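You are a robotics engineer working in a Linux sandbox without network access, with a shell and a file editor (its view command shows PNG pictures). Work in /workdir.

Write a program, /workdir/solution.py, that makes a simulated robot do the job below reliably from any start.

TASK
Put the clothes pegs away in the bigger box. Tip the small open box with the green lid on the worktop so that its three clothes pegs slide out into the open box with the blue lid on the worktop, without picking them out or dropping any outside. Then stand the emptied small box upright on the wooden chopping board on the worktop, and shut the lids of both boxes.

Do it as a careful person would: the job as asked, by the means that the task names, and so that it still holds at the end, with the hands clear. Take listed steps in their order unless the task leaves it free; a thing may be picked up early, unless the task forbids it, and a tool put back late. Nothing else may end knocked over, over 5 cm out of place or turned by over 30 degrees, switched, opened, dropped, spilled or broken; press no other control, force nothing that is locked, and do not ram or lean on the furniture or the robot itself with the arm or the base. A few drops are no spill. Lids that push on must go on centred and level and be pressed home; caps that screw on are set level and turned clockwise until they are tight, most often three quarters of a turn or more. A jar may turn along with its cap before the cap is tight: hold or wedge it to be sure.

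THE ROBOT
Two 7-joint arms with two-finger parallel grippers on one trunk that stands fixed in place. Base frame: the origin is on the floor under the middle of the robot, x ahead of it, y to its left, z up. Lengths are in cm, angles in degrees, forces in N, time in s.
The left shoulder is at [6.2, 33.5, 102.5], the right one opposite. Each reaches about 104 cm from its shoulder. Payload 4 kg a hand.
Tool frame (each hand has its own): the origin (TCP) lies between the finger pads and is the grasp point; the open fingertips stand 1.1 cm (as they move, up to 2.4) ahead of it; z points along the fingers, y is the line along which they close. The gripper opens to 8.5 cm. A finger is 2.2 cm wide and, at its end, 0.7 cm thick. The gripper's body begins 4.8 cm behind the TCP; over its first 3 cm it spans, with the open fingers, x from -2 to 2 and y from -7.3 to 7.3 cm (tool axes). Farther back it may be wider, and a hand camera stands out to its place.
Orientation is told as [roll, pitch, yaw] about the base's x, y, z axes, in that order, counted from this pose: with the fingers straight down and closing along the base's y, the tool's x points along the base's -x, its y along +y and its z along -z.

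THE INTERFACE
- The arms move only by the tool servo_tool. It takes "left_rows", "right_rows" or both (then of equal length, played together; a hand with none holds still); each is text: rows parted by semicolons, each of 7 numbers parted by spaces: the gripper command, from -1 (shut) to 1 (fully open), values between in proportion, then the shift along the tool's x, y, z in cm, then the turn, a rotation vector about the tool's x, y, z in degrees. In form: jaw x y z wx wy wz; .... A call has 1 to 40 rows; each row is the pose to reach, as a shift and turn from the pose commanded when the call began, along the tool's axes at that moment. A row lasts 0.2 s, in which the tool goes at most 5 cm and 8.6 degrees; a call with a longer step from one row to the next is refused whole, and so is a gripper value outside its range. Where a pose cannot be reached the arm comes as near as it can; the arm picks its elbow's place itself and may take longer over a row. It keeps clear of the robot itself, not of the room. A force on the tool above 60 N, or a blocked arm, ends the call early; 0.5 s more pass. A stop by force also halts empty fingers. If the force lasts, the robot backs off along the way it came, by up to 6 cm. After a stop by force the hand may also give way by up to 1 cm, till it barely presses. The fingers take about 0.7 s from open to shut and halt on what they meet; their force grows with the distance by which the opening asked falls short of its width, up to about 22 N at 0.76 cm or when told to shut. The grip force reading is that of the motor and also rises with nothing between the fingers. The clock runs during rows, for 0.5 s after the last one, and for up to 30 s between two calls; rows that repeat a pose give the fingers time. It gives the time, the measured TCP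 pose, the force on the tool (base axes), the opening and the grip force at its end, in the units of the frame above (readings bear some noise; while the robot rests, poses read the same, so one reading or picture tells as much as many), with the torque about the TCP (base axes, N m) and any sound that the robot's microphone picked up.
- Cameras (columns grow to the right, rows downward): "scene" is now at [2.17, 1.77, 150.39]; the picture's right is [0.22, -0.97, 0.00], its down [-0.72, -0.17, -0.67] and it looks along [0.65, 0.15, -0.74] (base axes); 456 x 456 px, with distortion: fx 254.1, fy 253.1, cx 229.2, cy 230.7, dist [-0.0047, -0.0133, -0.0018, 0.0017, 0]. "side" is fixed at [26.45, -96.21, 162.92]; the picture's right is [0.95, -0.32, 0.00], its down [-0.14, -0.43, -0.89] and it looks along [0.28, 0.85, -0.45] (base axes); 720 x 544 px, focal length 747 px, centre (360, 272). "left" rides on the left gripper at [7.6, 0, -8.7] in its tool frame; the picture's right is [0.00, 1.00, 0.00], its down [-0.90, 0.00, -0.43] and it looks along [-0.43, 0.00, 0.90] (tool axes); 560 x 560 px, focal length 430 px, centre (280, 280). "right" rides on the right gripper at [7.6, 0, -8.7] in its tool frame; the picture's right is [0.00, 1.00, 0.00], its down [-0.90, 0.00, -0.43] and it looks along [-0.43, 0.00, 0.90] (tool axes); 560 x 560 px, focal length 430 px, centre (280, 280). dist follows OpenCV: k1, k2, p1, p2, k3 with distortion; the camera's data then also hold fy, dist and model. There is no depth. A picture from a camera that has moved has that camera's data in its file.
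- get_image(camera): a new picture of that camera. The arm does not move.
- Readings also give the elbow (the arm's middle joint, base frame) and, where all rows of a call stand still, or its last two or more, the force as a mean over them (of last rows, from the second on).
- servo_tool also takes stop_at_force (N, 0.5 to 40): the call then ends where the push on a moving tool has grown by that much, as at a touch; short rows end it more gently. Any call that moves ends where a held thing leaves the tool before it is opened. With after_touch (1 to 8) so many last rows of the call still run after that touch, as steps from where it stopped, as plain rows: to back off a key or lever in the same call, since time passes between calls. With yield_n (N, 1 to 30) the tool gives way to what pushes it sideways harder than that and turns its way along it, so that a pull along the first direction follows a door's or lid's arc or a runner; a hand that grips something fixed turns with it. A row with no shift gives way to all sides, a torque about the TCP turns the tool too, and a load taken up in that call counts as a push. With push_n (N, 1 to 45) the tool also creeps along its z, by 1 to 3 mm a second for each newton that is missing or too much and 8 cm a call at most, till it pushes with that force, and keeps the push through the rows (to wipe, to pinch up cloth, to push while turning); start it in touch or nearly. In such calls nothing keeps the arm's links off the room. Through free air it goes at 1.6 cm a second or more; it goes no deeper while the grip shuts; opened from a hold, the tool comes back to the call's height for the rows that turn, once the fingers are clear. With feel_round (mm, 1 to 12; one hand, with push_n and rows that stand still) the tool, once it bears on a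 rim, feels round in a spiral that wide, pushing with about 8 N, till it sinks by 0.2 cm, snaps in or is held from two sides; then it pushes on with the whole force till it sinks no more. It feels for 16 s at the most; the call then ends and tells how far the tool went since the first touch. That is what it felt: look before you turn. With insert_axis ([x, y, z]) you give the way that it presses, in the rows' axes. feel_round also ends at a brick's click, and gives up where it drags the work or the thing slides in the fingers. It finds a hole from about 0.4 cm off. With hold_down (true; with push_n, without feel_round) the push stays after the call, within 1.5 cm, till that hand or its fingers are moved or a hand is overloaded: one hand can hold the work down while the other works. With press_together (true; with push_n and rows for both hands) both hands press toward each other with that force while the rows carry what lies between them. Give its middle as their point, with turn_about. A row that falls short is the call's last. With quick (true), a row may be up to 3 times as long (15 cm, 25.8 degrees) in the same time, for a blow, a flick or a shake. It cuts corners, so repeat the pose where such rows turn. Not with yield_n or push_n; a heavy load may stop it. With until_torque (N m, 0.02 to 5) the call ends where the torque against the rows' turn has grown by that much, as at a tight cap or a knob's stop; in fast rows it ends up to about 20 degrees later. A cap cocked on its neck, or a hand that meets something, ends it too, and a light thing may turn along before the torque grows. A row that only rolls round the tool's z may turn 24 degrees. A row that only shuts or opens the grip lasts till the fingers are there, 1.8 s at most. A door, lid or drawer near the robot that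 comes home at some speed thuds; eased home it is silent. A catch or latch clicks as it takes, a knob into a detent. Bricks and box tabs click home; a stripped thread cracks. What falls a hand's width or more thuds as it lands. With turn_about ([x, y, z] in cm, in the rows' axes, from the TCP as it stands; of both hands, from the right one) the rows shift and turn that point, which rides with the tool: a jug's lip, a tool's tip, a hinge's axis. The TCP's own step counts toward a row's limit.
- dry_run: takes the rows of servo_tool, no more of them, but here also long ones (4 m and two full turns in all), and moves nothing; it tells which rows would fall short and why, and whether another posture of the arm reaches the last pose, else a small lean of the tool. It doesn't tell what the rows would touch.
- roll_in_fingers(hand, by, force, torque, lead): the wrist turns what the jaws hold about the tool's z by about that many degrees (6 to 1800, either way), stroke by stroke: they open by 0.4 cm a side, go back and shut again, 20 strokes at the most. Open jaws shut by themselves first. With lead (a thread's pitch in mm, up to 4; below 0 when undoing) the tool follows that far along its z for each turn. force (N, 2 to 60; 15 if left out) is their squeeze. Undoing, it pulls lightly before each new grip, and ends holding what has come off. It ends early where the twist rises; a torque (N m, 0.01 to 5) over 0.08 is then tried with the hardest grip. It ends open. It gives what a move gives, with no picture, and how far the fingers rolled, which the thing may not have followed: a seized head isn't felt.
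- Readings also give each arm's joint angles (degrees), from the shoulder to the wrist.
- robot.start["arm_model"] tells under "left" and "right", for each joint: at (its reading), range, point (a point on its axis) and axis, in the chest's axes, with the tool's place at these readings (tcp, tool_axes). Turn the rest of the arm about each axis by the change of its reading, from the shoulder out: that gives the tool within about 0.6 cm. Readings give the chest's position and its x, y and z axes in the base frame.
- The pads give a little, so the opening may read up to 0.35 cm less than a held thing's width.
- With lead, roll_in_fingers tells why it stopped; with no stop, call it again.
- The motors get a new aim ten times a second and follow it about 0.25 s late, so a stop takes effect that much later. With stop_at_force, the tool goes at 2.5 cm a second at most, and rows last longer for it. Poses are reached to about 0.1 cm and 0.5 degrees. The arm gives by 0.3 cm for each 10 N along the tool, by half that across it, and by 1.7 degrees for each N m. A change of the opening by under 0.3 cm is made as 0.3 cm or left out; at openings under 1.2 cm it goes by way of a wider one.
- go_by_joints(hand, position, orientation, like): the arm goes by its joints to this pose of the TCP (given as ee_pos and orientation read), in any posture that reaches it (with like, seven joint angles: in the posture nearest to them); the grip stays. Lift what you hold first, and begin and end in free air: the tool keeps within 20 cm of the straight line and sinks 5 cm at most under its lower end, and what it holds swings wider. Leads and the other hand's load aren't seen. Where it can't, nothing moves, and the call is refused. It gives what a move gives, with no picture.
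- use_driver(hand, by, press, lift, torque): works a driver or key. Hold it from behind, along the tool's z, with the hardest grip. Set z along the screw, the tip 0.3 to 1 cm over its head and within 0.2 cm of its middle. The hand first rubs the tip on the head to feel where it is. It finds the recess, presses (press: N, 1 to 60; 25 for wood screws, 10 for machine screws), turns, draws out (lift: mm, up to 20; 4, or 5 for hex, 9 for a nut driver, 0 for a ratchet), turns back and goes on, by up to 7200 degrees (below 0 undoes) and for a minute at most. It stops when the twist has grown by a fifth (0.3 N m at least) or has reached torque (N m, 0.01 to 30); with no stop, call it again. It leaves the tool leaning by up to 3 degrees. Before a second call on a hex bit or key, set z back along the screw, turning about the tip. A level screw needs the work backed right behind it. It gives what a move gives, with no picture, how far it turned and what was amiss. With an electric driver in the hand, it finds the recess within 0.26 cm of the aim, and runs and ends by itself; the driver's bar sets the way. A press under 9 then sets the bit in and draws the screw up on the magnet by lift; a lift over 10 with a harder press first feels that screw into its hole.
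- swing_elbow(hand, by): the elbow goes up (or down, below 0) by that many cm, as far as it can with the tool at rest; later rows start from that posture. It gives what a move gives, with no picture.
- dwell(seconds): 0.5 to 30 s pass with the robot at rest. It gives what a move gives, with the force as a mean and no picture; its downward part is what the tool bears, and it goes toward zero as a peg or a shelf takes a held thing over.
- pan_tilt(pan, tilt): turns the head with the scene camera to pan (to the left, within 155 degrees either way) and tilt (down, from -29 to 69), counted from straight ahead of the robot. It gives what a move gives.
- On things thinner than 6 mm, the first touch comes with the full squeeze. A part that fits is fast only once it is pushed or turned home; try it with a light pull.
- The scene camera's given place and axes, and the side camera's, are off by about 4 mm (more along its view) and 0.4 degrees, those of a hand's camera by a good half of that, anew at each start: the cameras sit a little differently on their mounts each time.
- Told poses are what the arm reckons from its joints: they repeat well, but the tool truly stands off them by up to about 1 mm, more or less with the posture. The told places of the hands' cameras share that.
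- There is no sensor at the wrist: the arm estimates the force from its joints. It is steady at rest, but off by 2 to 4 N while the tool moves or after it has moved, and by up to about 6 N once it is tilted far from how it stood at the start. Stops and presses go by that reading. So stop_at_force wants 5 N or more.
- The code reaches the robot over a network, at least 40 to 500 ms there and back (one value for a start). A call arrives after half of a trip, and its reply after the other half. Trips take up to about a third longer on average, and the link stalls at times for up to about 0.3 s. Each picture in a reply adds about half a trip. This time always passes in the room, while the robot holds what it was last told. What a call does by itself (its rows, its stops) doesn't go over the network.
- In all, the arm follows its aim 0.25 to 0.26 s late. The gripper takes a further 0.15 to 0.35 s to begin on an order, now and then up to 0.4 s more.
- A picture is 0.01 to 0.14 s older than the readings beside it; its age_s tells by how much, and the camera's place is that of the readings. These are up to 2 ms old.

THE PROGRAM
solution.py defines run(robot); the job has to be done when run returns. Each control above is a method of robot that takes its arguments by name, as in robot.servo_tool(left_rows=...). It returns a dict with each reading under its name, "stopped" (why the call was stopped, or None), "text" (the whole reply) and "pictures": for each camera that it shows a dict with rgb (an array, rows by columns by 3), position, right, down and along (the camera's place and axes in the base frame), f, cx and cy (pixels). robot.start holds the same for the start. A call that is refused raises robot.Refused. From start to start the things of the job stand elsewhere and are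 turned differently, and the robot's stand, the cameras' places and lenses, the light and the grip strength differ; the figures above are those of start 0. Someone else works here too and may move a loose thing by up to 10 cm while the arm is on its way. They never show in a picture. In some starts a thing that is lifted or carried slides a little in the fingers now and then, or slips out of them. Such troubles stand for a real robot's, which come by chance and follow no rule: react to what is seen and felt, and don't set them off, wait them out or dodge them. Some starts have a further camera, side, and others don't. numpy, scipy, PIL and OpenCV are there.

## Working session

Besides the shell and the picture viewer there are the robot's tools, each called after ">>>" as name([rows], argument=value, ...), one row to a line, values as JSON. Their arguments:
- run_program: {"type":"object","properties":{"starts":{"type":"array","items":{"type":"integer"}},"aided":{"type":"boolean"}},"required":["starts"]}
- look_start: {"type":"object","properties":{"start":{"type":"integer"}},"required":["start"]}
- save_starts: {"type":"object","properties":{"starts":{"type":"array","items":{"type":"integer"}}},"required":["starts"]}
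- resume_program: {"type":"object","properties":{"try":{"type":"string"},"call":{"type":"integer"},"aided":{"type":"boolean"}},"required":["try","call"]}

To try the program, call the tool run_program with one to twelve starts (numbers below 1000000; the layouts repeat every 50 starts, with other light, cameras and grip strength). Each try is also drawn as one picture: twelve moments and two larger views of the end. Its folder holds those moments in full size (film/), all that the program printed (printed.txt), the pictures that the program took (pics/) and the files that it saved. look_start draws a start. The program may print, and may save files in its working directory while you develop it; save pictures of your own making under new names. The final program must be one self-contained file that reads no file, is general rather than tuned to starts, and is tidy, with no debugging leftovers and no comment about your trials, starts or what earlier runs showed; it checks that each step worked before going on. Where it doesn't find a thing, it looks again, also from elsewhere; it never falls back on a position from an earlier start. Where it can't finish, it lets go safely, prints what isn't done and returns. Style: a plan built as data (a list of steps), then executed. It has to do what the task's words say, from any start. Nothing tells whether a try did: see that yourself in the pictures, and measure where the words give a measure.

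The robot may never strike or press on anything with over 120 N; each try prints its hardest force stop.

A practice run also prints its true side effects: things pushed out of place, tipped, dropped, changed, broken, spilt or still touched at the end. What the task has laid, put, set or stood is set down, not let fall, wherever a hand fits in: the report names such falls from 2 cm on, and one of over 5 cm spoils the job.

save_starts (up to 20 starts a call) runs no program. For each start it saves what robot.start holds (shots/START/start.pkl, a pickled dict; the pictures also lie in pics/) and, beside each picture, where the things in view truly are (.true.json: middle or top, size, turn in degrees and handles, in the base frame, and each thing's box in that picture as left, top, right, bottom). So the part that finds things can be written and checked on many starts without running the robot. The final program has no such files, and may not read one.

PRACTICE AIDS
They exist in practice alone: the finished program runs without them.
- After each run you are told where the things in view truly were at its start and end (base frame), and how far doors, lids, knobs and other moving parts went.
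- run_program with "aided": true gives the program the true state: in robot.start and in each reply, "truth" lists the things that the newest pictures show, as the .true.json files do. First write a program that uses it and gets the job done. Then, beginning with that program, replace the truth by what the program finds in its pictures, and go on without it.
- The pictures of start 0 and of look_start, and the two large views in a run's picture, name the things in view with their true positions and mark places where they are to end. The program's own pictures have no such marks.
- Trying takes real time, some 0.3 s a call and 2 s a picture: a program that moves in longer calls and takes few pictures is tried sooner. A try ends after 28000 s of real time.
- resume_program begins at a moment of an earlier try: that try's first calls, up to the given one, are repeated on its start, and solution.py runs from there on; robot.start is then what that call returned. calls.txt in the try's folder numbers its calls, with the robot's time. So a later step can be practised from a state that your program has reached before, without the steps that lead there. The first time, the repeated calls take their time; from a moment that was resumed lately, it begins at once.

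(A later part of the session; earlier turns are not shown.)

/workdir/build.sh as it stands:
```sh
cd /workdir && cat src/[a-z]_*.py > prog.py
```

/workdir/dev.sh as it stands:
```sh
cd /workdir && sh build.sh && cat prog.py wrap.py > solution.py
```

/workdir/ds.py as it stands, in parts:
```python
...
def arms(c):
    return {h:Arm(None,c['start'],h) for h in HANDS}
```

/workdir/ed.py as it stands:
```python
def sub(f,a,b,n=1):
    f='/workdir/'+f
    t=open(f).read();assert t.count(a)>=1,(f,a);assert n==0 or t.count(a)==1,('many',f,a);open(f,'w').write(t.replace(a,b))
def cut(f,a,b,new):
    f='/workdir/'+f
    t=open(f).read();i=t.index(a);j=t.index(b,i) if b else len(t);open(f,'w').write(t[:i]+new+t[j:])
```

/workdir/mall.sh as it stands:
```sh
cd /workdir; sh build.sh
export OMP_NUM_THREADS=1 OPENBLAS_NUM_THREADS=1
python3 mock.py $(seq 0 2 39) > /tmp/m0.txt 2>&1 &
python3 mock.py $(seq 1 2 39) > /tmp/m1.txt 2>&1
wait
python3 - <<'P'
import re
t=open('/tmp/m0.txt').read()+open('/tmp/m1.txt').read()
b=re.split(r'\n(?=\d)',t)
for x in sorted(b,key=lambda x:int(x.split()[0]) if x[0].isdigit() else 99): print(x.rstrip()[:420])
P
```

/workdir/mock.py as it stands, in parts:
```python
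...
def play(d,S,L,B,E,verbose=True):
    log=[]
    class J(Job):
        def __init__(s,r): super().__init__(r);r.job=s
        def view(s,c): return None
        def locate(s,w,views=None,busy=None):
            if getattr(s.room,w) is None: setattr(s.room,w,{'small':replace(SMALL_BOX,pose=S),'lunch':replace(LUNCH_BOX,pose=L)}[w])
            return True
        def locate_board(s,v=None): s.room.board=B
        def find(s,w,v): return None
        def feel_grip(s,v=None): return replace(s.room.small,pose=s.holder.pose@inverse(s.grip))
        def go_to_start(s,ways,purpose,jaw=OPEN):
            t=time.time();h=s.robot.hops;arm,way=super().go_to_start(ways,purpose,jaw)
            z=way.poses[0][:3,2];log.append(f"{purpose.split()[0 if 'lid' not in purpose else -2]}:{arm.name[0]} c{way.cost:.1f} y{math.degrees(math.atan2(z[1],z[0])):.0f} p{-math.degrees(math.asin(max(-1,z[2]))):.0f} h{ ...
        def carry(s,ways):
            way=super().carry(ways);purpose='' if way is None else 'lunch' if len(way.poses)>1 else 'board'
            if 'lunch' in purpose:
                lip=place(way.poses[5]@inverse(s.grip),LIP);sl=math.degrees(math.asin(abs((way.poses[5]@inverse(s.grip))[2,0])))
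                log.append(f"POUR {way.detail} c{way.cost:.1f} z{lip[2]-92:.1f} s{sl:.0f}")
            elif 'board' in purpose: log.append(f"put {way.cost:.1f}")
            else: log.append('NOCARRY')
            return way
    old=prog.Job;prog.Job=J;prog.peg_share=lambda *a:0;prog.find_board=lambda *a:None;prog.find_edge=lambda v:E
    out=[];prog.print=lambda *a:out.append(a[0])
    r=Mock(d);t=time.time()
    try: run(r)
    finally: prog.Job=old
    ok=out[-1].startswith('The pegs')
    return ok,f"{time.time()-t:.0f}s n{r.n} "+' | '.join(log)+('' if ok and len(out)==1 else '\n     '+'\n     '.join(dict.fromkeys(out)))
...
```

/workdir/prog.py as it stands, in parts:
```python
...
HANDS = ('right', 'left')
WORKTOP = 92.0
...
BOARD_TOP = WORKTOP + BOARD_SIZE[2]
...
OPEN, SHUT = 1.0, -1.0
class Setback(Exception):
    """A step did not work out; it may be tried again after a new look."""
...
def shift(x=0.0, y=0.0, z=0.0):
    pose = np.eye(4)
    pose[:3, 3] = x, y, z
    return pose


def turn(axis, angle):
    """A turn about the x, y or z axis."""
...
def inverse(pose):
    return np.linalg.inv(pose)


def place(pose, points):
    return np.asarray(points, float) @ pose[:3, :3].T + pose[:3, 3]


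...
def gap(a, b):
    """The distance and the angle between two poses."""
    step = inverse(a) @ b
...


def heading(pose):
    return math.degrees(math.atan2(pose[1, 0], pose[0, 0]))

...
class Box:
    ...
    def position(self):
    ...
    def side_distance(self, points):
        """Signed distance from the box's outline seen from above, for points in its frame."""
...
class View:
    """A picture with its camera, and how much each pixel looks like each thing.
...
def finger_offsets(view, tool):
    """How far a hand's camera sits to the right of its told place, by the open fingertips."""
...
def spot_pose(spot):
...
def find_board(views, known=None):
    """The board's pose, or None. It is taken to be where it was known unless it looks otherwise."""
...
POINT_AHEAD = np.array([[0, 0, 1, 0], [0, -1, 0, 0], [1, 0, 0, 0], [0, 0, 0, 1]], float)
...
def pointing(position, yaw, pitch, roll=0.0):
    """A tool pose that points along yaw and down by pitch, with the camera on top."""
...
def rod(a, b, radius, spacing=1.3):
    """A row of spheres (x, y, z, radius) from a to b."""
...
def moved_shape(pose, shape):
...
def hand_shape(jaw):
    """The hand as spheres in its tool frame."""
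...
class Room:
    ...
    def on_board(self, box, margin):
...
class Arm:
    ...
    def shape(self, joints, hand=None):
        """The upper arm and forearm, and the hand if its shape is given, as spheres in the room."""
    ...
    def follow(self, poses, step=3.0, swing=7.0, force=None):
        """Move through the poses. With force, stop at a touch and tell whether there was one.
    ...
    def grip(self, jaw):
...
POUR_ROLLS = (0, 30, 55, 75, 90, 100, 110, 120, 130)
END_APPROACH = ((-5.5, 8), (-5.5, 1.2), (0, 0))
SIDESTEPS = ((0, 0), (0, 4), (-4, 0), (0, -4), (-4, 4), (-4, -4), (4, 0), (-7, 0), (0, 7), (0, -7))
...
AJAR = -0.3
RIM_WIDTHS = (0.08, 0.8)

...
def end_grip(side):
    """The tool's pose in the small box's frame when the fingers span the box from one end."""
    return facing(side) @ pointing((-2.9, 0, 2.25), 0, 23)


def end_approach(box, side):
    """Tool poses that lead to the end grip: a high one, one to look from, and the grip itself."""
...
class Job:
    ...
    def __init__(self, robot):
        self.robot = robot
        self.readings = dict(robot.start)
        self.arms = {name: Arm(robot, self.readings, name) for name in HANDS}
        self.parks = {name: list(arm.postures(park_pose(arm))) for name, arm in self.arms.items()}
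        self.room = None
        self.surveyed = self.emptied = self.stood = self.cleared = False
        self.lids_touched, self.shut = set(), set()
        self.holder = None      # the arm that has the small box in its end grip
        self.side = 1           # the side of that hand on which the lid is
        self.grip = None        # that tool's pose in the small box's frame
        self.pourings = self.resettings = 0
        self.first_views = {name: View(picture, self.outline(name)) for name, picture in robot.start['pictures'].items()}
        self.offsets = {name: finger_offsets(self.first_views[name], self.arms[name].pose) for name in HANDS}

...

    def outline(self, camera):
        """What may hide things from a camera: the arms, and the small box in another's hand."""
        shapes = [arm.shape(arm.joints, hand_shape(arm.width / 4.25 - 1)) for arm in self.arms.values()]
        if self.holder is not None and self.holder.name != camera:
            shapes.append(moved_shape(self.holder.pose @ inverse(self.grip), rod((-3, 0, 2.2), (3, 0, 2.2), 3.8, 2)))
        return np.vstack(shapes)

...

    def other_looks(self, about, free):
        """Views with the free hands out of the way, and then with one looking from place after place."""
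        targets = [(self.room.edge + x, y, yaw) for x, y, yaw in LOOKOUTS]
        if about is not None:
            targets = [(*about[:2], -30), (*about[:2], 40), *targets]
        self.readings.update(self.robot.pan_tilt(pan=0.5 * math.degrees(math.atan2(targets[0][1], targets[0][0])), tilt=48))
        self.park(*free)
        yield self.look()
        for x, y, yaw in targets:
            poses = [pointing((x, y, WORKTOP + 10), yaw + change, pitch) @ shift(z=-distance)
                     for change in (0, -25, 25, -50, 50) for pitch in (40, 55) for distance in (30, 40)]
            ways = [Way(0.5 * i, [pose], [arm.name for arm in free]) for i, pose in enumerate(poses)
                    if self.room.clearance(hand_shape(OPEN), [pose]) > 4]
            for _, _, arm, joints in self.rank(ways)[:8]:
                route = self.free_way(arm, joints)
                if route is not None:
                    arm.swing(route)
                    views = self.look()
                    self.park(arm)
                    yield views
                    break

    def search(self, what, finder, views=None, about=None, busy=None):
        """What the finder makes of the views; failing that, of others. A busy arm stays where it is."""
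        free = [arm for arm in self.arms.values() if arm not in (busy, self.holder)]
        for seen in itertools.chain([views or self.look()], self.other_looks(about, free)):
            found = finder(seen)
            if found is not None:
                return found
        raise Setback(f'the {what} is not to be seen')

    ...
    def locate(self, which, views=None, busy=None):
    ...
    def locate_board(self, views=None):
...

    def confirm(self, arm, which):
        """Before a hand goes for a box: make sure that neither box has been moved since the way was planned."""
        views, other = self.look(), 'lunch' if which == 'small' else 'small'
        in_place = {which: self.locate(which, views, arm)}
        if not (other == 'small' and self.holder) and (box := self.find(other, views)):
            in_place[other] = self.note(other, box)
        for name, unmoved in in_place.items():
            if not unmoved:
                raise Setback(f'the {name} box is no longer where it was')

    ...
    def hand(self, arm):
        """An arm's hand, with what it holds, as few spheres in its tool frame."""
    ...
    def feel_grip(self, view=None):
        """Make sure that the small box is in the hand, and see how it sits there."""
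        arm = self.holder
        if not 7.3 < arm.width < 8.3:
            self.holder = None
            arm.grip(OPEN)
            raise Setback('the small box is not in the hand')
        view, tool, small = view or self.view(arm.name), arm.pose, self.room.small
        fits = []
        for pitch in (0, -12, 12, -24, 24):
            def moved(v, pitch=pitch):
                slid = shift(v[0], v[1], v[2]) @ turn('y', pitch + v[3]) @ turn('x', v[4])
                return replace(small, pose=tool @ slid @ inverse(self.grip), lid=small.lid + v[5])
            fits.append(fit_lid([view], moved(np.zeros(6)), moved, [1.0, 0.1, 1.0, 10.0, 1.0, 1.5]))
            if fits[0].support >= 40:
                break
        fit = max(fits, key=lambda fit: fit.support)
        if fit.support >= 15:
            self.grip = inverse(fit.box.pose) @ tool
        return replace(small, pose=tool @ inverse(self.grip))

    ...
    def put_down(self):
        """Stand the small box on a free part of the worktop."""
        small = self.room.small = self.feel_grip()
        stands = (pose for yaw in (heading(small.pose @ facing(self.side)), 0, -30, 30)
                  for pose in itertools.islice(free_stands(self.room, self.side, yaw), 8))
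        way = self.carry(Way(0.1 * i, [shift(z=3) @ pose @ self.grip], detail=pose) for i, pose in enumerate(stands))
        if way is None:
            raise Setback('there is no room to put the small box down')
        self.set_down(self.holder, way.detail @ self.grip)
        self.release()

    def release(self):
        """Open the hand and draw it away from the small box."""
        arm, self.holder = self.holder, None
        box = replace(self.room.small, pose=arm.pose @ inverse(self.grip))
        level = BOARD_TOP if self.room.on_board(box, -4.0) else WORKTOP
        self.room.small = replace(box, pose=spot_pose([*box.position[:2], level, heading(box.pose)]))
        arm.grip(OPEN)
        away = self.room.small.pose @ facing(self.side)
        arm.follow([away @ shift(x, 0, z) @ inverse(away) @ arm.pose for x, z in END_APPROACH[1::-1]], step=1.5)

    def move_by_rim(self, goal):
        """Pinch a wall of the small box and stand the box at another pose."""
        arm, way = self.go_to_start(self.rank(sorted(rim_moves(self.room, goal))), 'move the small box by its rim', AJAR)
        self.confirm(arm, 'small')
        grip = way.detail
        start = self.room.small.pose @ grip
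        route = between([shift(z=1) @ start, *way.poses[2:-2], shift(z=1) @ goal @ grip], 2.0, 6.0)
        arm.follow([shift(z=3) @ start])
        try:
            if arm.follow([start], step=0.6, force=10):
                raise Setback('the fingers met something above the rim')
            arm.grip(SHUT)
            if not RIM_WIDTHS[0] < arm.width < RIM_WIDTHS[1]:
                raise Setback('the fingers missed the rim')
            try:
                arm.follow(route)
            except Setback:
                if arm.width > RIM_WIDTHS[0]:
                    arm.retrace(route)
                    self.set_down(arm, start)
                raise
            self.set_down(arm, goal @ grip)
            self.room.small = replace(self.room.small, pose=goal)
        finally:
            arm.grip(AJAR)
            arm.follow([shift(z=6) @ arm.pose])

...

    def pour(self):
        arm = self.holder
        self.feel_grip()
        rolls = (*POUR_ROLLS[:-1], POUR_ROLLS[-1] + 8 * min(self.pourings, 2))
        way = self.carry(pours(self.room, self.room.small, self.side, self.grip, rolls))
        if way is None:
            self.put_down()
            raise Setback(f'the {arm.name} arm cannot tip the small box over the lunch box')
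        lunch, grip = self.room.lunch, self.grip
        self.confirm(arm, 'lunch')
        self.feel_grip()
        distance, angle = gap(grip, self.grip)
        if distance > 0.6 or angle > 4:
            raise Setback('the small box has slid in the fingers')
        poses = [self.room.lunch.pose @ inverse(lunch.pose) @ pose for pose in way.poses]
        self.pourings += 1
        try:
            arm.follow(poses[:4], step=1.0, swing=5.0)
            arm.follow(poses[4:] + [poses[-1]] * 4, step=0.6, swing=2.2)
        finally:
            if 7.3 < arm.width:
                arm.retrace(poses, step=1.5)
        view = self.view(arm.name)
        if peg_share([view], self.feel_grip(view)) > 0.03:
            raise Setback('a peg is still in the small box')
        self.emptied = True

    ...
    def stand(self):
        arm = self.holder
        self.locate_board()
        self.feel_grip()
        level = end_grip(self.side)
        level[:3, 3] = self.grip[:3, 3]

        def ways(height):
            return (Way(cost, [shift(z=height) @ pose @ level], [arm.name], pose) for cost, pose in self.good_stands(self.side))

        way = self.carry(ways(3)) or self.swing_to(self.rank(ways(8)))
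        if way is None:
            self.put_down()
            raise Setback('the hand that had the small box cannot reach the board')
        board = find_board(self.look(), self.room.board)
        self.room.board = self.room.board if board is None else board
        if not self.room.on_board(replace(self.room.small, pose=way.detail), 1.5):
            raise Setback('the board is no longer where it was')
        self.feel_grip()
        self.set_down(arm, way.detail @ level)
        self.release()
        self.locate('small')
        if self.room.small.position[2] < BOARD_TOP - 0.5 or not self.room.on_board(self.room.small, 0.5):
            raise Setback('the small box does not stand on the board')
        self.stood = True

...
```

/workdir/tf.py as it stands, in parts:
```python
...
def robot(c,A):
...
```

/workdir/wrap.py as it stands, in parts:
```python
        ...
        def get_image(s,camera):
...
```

View /workdir/mine/m.png

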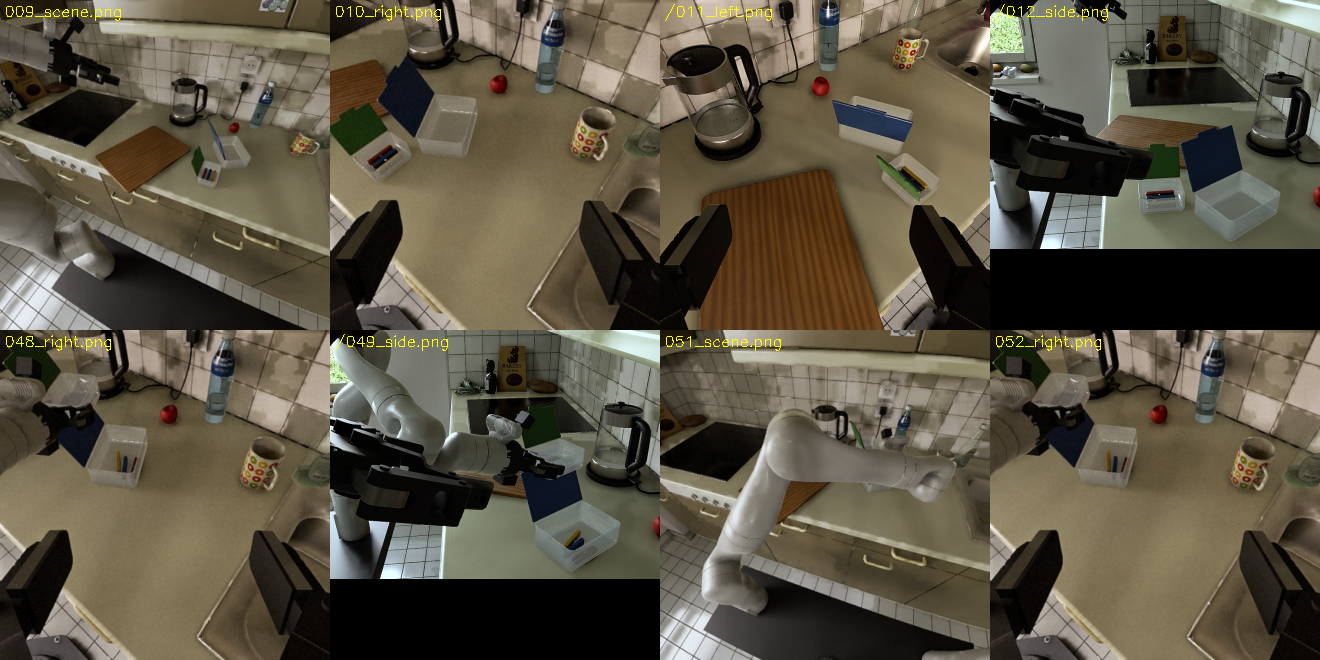

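```bash
cd /workdir; python3 - <<'E'
from ed import *
sub('src/d_plan.py',"END_APPROACH = ((-5.5, 8), (-5.5, 1.2), (0, 0))","END_APPROACH = ((-5.1, 8), (-5.1, 1.2), (0, 0))")
sub('src/d_plan.py',"pointing((-2.9, 0, 2.25), 0, 23)","pointing((-3.35, 0, 2.1), 0, 23)")
cut('src/e_job.py',"    def outline(self, camera):","    def other_looks(",'''    def outline(self, load=True):
        """What may hide things from a camera: the arms, and the small box if it is in a hand."""
        shapes = [arm.shape(arm.joints, hand_shape(arm.width / 4.25 - 1)) for arm in self.arms.values()]
        if load and self.holder is not None:
            shapes.append(moved_shape(self.holder.pose @ inverse(self.grip), rod((-3, 0, 2.2), (3, 0, 2.2), 3.8, 2)))
        return np.vstack(shapes)

    def view(self, camera, load=True):
        seen = self.robot.get_image(camera=camera)['pictures'][camera], self.outline(load), self.first_views[camera].tint
        if camera not in HANDS:
            return View(*seen)
        if self.arms[camera].width > 8.4:
            self.offsets[camera] += finger_offsets(View(*seen), self.arms[camera].pose)
        return View(*seen, float(np.median(self.offsets[camera])) if self.offsets[camera] else None)

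    def look(self):
        return [self.view(camera) for camera in self.first_views]

''')
sub('src/e_job.py',"View(picture, self.outline(name)) for name","View(picture, self.outline()) for name")
sub('src/e_job.py',"free = [arm for arm in self.arms.values() if arm not in (busy, self.holder)]","free = [arm for arm in self.arms.values() if arm is not busy and (self.emptied or arm is not self.holder)]")
sub('src/e_job.py',"""    def confirm(self, arm, which):""",'''    def glance_at_board(self):
        """Keep the board's place up to date if it shows from where the cameras are, and tell whether it does."""
        board = find_board(self.look(), self.room.board)
        if board is not None:
            self.room.board = board
        return board is not None

    def confirm(self, arm, which):''')
sub('src/e_job.py',"view or self.view(arm.name), arm.pose","view or self.view(arm.name, load=False), arm.pose")
sub('src/e_job.py',"        view = self.view(arm.name)\n","        view = self.view(arm.name, load=False)\n")
sub('src/e_job.py',"""        self.locate_board()
        self.feel_grip()
        level =""","""        seen = self.glance_at_board()
        self.feel_grip()
        level =""")
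sub('src/e_job.py',"""        board = find_board(self.look(), self.room.board)
        self.room.board = self.room.board if board is None else board
        if not self.room.on_board""","""        if not (self.glance_at_board() or seen):
            self.locate_board()
            raise Setback('the board was hidden')
        if not self.room.on_board""")
sub('src/e_job.py',"""        self.release()
        self.locate('small')
        if self.room.small.position""","""        self.release()
        if self.room.small.position""")
cut('src/e_job.py',"    def release(self):","    def move_by_rim(",'''    def release(self):
        """Let go of the small box where it has been set down."""
        arm, self.holder = self.holder, None
        box = replace(self.room.small, pose=arm.pose @ inverse(self.grip))
        level = BOARD_TOP if self.room.on_board(box, -4.0) else WORKTOP
        self.room.small = replace(box, pose=spot_pose([*box.position[:2], level, heading(box.pose)]))
        self.draw_off(arm)

    def draw_off(self, arm):
        """Open the hand and draw it off the small box. If the box catches between the fingers, put it back."""
        start = arm.pose
        ahead = turn('z', heading(start @ POINT_AHEAD))
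        high, low = (shift(*place(ahead, (x, 0, z))) @ start for x, z in END_APPROACH[:2])
        for attempt in range(4):
            if attempt:
                arm.grip(SHUT)
                arm.follow([start], step=0.8)
            arm.grip(OPEN)
            arm.follow([low], step=0.35)
            self.locate('small', busy=arm)
            if self.room.small.side_distance((inverse(self.room.small.pose) @ low)[:3, 3]) > 0.3:
                arm.follow([high], step=1.5)
                return
        raise Setback('the small box stays caught between the fingers')

''')
cut('src/e_job.py',"        try:\n            self.confirm(arm, 'small')\n            arm.follow(end_approach(self.room.small, side)[1:2])","    def pour(self):",'''        try:
            self.confirm(arm, 'small')
        except Setback:
            arm.follow([shift(z=7) @ arm.pose], step=1.5)
            raise
        arm.follow(end_approach(self.room.small, side)[1:2])
        try:
            if arm.follow(end_approach(self.room.small, side)[2:], step=0.35, force=12):
                raise Setback('the hand met something on its way round the small box')
            arm.grip(SHUT)
            self.holder, self.side, self.grip = arm, side, end_grip(side)
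            self.feel_grip()
            distance, angle = gap(self.grip, end_grip(side))
            if distance > 1.5 or angle > 10:
                raise Setback('the small box sits badly in the hand')
        except Setback:
            self.holder = None
            self.draw_off(arm)
            raise

''')
sub('src/e_job.py',"""            arm.grip(SHUT)
            arm.follow(poses[1:-1], step=1.0, swing=5.0)
""","""            arm.grip(SHUT)
            if not PINCH_WIDTHS[0] < arm.width < PINCH_WIDTHS[1]:
                raise Setback('the fingers missed the green lid')
            if arm.follow(poses[1:-1], step=0.5, swing=4.0, force=20):
                raise Setback('the green lid does not turn freely')
""")
sub('src/e_job.py',"RIM_WIDTHS","PINCH_WIDTHS",0)
sub('src/d_plan.py',"RIM_WIDTHS = (0.08, 0.8)","PINCH_WIDTHS = (0.08, 1.0)")
sub('mock.py',"def view(s,c): return None","def view(s,c,load=True): return None")
sub('mock.py',"prog.find_board=lambda *a:None","prog.find_board=lambda *a:B")
E
grep -aH "servo . 3 j-1.0" runs/01[4-8]*/log.txt | grep -aE "w [0-6]" | sed -E 's/.* w ([0-9.]+) .*/\1/' | sort -n | uniq -c | tr '\n' ' '; python3 -c "
from prog import *
p=pointing((0,0,0),37,23);print(heading(p@POINT_AHEAD))"
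```

```text
    106 0.0       2 0.28       6 0.29       6 0.55      10 0.56       5 0.57       5 0.58 37.0
```

```bash
cd /workdir; timeout 570 sh mall.sh | cut -c1-215
```

```text
0 12s n57 grip:r c9.7 y0 p23 h5 | POUR (1, -30, 4, 2.5) c9.7 z15.3 s4 | put 0.0 | green:l c1.2 y-21 p52 h6 | green:l c0.0 y60 p62 h2 | blue:r c0.7 y15 p50 h2
1 77s n80 move:r c1.5 y180 p90 h4 | grip:l c4.7 y30 p23 h10 | POUR (-1, -10, 12, 2.7) c4.7 z10.6 s12 | NOCARRY | green:r c0.4 y84 p18 h10 | green:l c0.0 y-45 p62 h6 | blue:r c0.0 y45 p62 h1
2 22s n69 grip:l c6.8 y0 p23 h7 | POUR (1, -50, 12, 0.8) c7.3 z7.8 s12 | put 1.2 | green:l c0.4 y-54 p18 h1 | green:l c0.0 y-45 p62 h4 | blue:r c3.1 y-0 p40 h2
3 12s n81 grip:r c10.0 y0 p23 h6 | POUR (1, 40, 22, 1.1) c10.0 z11.1 s22 | put 0.6 | green:l c1.5 y-13 p61 h7 | green:l c0.0 y30 p76 h3 | blue:r c0.6 y15 p50 h4
4 11s n75 grip:r c8.0 y0 p23 h6 | POUR (1, 50, 4, 2.3) c8.0 z12.9 s4 | put 0.3 | green:l c1.2 y-6 p52 h6 | green:l c0.0 y75 p62 h2 | blue:r c0.5 y15 p50 h2
5 74s n80 move:r c0.0 y180 p90 h3 | grip:r c4.7 y0 p23 h5 | POUR (1, 70, 4, 2.6) c4.7 z10.2 s4 | put 4.8 | green:r c0.6 y61 p27 h5 | green:r c0.0 y60 p62 h4 | blue:r c0.0 y75 p76 h2
6 10s n61 grip:r c8.3 y0 p23 h5 | POUR (1, -30, 4, 3.1) c8.3 z15.5 s4 | put 0.0 | green:l c1.2 y-21 p52 h6 | green:l c0.0 y75 p62 h2 | blue:r c1.4 y30 p40 h2
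7 15s n75 grip:l c9.6 y0 p23 h5 | POUR (1, -30, 4, 2.5) c9.6 z15.3 s4 | put 0.9 | green:r c0.4 y51 p18 h9 | green:l c0.0 y-60 p62 h5 | blue:r c0.6 y15 p50 h2
8 35s n73 move:r c1.8 y180 p90 h2 | grip:l c4.9 y-0 p23 h9 | POUR (-1, -30, 12, 2.7) c4.9 z10.6 s12 | put 0.9 | green:r c0.4 y69 p18 h9 | green:l c0.0 y-45 p62 h5 | blue:r c0.0 y30 p62 h1
9 12s n58 grip:r c3.5 y0 p23 h5 | POUR (1, -10, 4, 3.1) c3.5 z10.9 s4 | put 0.0 | green:l c1.2 y-21 p52 h6 | green:l c0.0 y60 p62 h2 | blue:l c0.8 y-45 p50 h3
10 25s n88 move:r c1.5 y180 p90 h3 | grip:l c3.9 y30 p23 h11 | POUR (-1, -50, 4, 3.1) c3.9 z10.9 s4 | put 0.9 | green:l c0.4 y69 p18 h1 | green:l c0.0 y45 p62 h4 | blue:r c0.0 y60 p76 h1
11 29s n86 move:r c1.2 y180 p90 h4 | grip:r c3.3 y60 p23 h4 | POUR (-1, 10, 4, 3.2) c3.3 z10.7 s4 | put 0.3 | green:l c1.5 y88 p61 h9 | green:l c0.0 y-45 p62 h2 | blue:r c2.9 y0 p40 h3
12 30s n65 grip:l c7.3 y0 p23 h4 | POUR (1, -40, 22, 2.3) c7.5 z11.7 s22 | put 1.2 | green:r c0.6 y61 p27 h12 | green:l c0.0 y-45 p62 h4 | blue:l c0.5 y-75 p50 h3
13 16s n65 grip:l c4.6 y0 p23 h6 | POUR (1, -30, 12, 1.4) c5.5 z7.3 s12 | put 0.9 | green:r c0.4 y51 p18 h10 | green:l c0.0 y-60 p62 h4 | blue:r c8.3 y0 p32 h2
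14 14s n63 grip:r c5.8 y0 p23 h5 | POUR (1, -60, 4, 1.2) c5.8 z7.8 s4 | put 0.6 | green:r c0.4 y36 p18 h3 | green:l c0.0 y-15 p62 h4 | blue:r c3.0 y-30 p62 h2
15 16s n67 grip:l c4.6 y0 p23 h4 | POUR (1, -30, 4, 2.6) c4.6 z10.2 s4 | put 0.6 | green:r c0.4 y36 p18 h10 | green:l c0.1 y-60 p62 h5 | blue:l c4.3 y-45 p32 h5
16 19s n63 grip:l c4.6 y0 p23 h5 | POUR (1, 10, 12, 2.8) c4.6 z10.8 s12 | put 0.3 | green:r c0.4 y21 p18 h9 | green:l c0.1 y-45 p62 h5 | blue:l c0.1 y-75 p62 h2
   mock: elbow 113.34787577899164
   mock: elbow 109.11431375249771
17 34s n57 grip:r c10.2 y0 p23 h5 | POUR (1, -80, 4, 2.5) c10.2 z15.3 s4 | put 0.3 | green:l c1.2 y-6 p52 h6 | green:l c0.0 y15 p62 h4 | blue:r c0.0 y15 p76 h1
18 19s n81 grip:r c6.2 y0 p23 h7 | POUR (1, 40, 22, 3.1) c6.2 z12.1 s22 | put 0.9 | green:r c0.4 y51 p18 h2 | green:l c0.0 y-60 p62 h6 | blue:l c0.6 y0 p50 h4
19 28s n76 move:l c2.6 y-90 p90 h6 | grip:l c4.4 y30 p23 h3 | POUR (-1, 0, 12, 3.0) c4.4 z11.0 s12 | put 0.9 | green:r c0.6 y74 p27 h9 | green:l c0.0 y-30 p62 h6 | blue:r c0.0 y60 p62 h1
20 18s n58 grip:r c9.2 y0 p23 h6 | POUR (1, -30, 4, 2.9) c9.2 z15.9 s4 | put 0.6 | green:l c1.2 y9 p52 h6 | green:l c0.0 y60 p62 h2 | blue:r c0.6 y15 p50 h2
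21 14s n65 grip:l c5.6 y0 p23 h5 | POUR (1, 0, 12, 1.2) c5.6 z7.2 s12 | put 0.6 | green:r c0.4 y36 p18 h10 | green:l c0.1 y-60 p62 h5 | blue:r c6.9 y0 p40 h3
   mock: elbow 111.86361112852815
   mock: elbow 107.56517518254974
22 14s n65 grip:l c3.2 y0 p23 h5 | POUR (1, 30, 4, 3.2) c3.2 z10.7 s4 | put 0.9 | green:r c0.4 y51 p18 h10 | green:l c0.0 y-60 p62 h5 | blue:l c0.5 y-15 p50 h4
23 33s n81 grip:r c5.4 y0 p23 h6 | POUR (1, 30, 22, 2.7) c6.7 z11.8 s22 | put 0.3 | green:l c1.2 y-6 p52 h7 | green:l c0.0 y60 p62 h2 | blue:r c0.0 y-15 p62 h3
24 18s n85 move:r c1.5 y180 p90 h4 | grip:l c6.9 y30 p23 h9 | POUR (-1, -90, 12, 2.3) c6.9 z11.0 s12 | put 1.2 | green:l c1.2 y-9 p52 h5 | green:l c0.0 y15 p62 h3 | blue:r c0.0 y30 p62 h1
25 9s n65 grip:l c5.0 y0 p23 h5 | POUR (1, -50, 4, 1.5) c5.0 z7.8 s4 | put 0.6 | green:r c0.4 y36 p18 h10 | green:l c0.0 y-15 p62 h4 | blue:r c4.9 y-45 p50 h3
26 13s n63 grip:l c4.3 y0 p23 h5 | POUR (1, -10, 4, 2.8) c4.3 z11.0 s4 | put 0.6 | green:r c0.4 y36 p18 h9 | green:l c0.1 y-30 p62 h5 | blue:r c0.4 y-0 p62 h3
27 20s n82 grip:l c5.1 y0 p23 h7 | POUR (1, -40, 4, 2.3) c5.1 z10.2 s4 | put 0.9 | green:r c0.4 y51 p18 h11 | green:l c0.0 y-60 p62 h5 | blue:r c1.1 y-30 p50 h3
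28 13s n64 grip:l c5.3 y0 p23 h6 | POUR (1, -30, 4, 1.3) c5.3 z7.8 s4 | put 0.9 | green:r c0.4 y51 p18 h10 | green:l c0.0 y-60 p62 h5 | blue:r c3.9 y15 p50 h2
29 15s n76 grip:l c6.7 y0 p23 h5 | POUR (1, -50, 12, 1.0) c6.7 z7.3 s12 | put 0.6 | green:r c0.4 y36 p18 h8 | green:l c0.0 y-30 p76 h5 | blue:r c2.5 y30 p40 h3
30 15s n55 grip:r c9.9 y0 p23 h5 | POUR (1, -60, 4, 2.5) c9.9 z15.3 s4 | put 0.3 | green:l c1.2 y-6 p52 h6 | green:l c0.0 y45 p62 h2 | blue:r c0.1 y45 p62 h1
31 12s n72 grip:l c8.9 y0 p23 h5 | POUR (1, -90, 4, 3.1) c8.9 z15.5 s4 | put 1.2 | green:l c0.4 y-54 p18 h1 | green:l c0.0 y-45 p62 h4 | blue:r c0.0 y30 p76 h1
32 10s n78 grip:r c5.2 y0 p23 h5 | POUR (1, 40, 4, 2.6) c5.2 z10.2 s4 | put 0.0 | green:l c1.2 y-21 p52 h7 | green:l c0.0 y45 p62 h2 | blue:r c0.7 y0 p50 h4
33 16s n75 grip:l c6.7 y0 p23 h5 | POUR (1, -60, 4, 0.8) c6.7 z7.9 s4 | put 0.3 | green:r c0.4 y21 p18 h11 | green:l c0.0 y-45 p76 h4 | blue:r c0.0 y60 p62 h1
34 12s n74 grip:l c9.3 y0 p23 h5 | POUR (1, -50, 4, 3.0) c9.3 z16.0 s4 | put 0.3 | green:r c0.4 y21 p18 h9 | green:l c0.0 y-30 p62 h4 | blue:r c0.0 y75 p62 h1
35 32s n82 grip:l c4.3 y0 p23 h6 | POUR (1, -60, 12, 2.7) c5.4 z10.7 s12 | put 0.6 | green:r c0.4 y36 p18 h11 | green:l c0.0 y-45 p76 h6 | blue:l c3.6 y-60 p32 h2
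36 9s n61 grip:r c4.5 y0 p23 h5 | POUR (1, -50, 4, 2.6) c4.5 z10.2 s4 | put 0.0 | green:l c1.2 y-21 p52 h5 | green:l c0.0 y60 p62 h2 | blue:r c2.7 y-45 p40 h4
37 17s n59 grip:r c8.4 y0 p23 h5 | POUR (1, -40, 4, 3.1) c8.4 z15.5 s4 | put 0.0 | green:l c1.2 y-21 p52 h5 | green:l c0.0 y75 p62 h2 | blue:r c0.0 y30 p76 h2
38 12s n82 grip:l c7.0 y0 p23 h6 | POUR (1, -70, 12, 0.8) c7.3 z7.3 s12 | put 0.6 | green:r c0.4 y36 p18 h10 | green:l c0.0 y-75 p62 h6 | blue:r c0.1 y30 p62 h2
39 15s n58 grip:r c8.9 y0 p23 h5 | POUR (1, -70, 4, 3.0) c8.9 z15.5 s4 | put 0.0 | green:l c1.2 y-21 p52 h6 | green:l c0.0 y75 p62 h2 | blue:r c0.0 y60 p62 h1
```

```bash
cd /workdir; sh dev.sh
```

```text
(no output)
```

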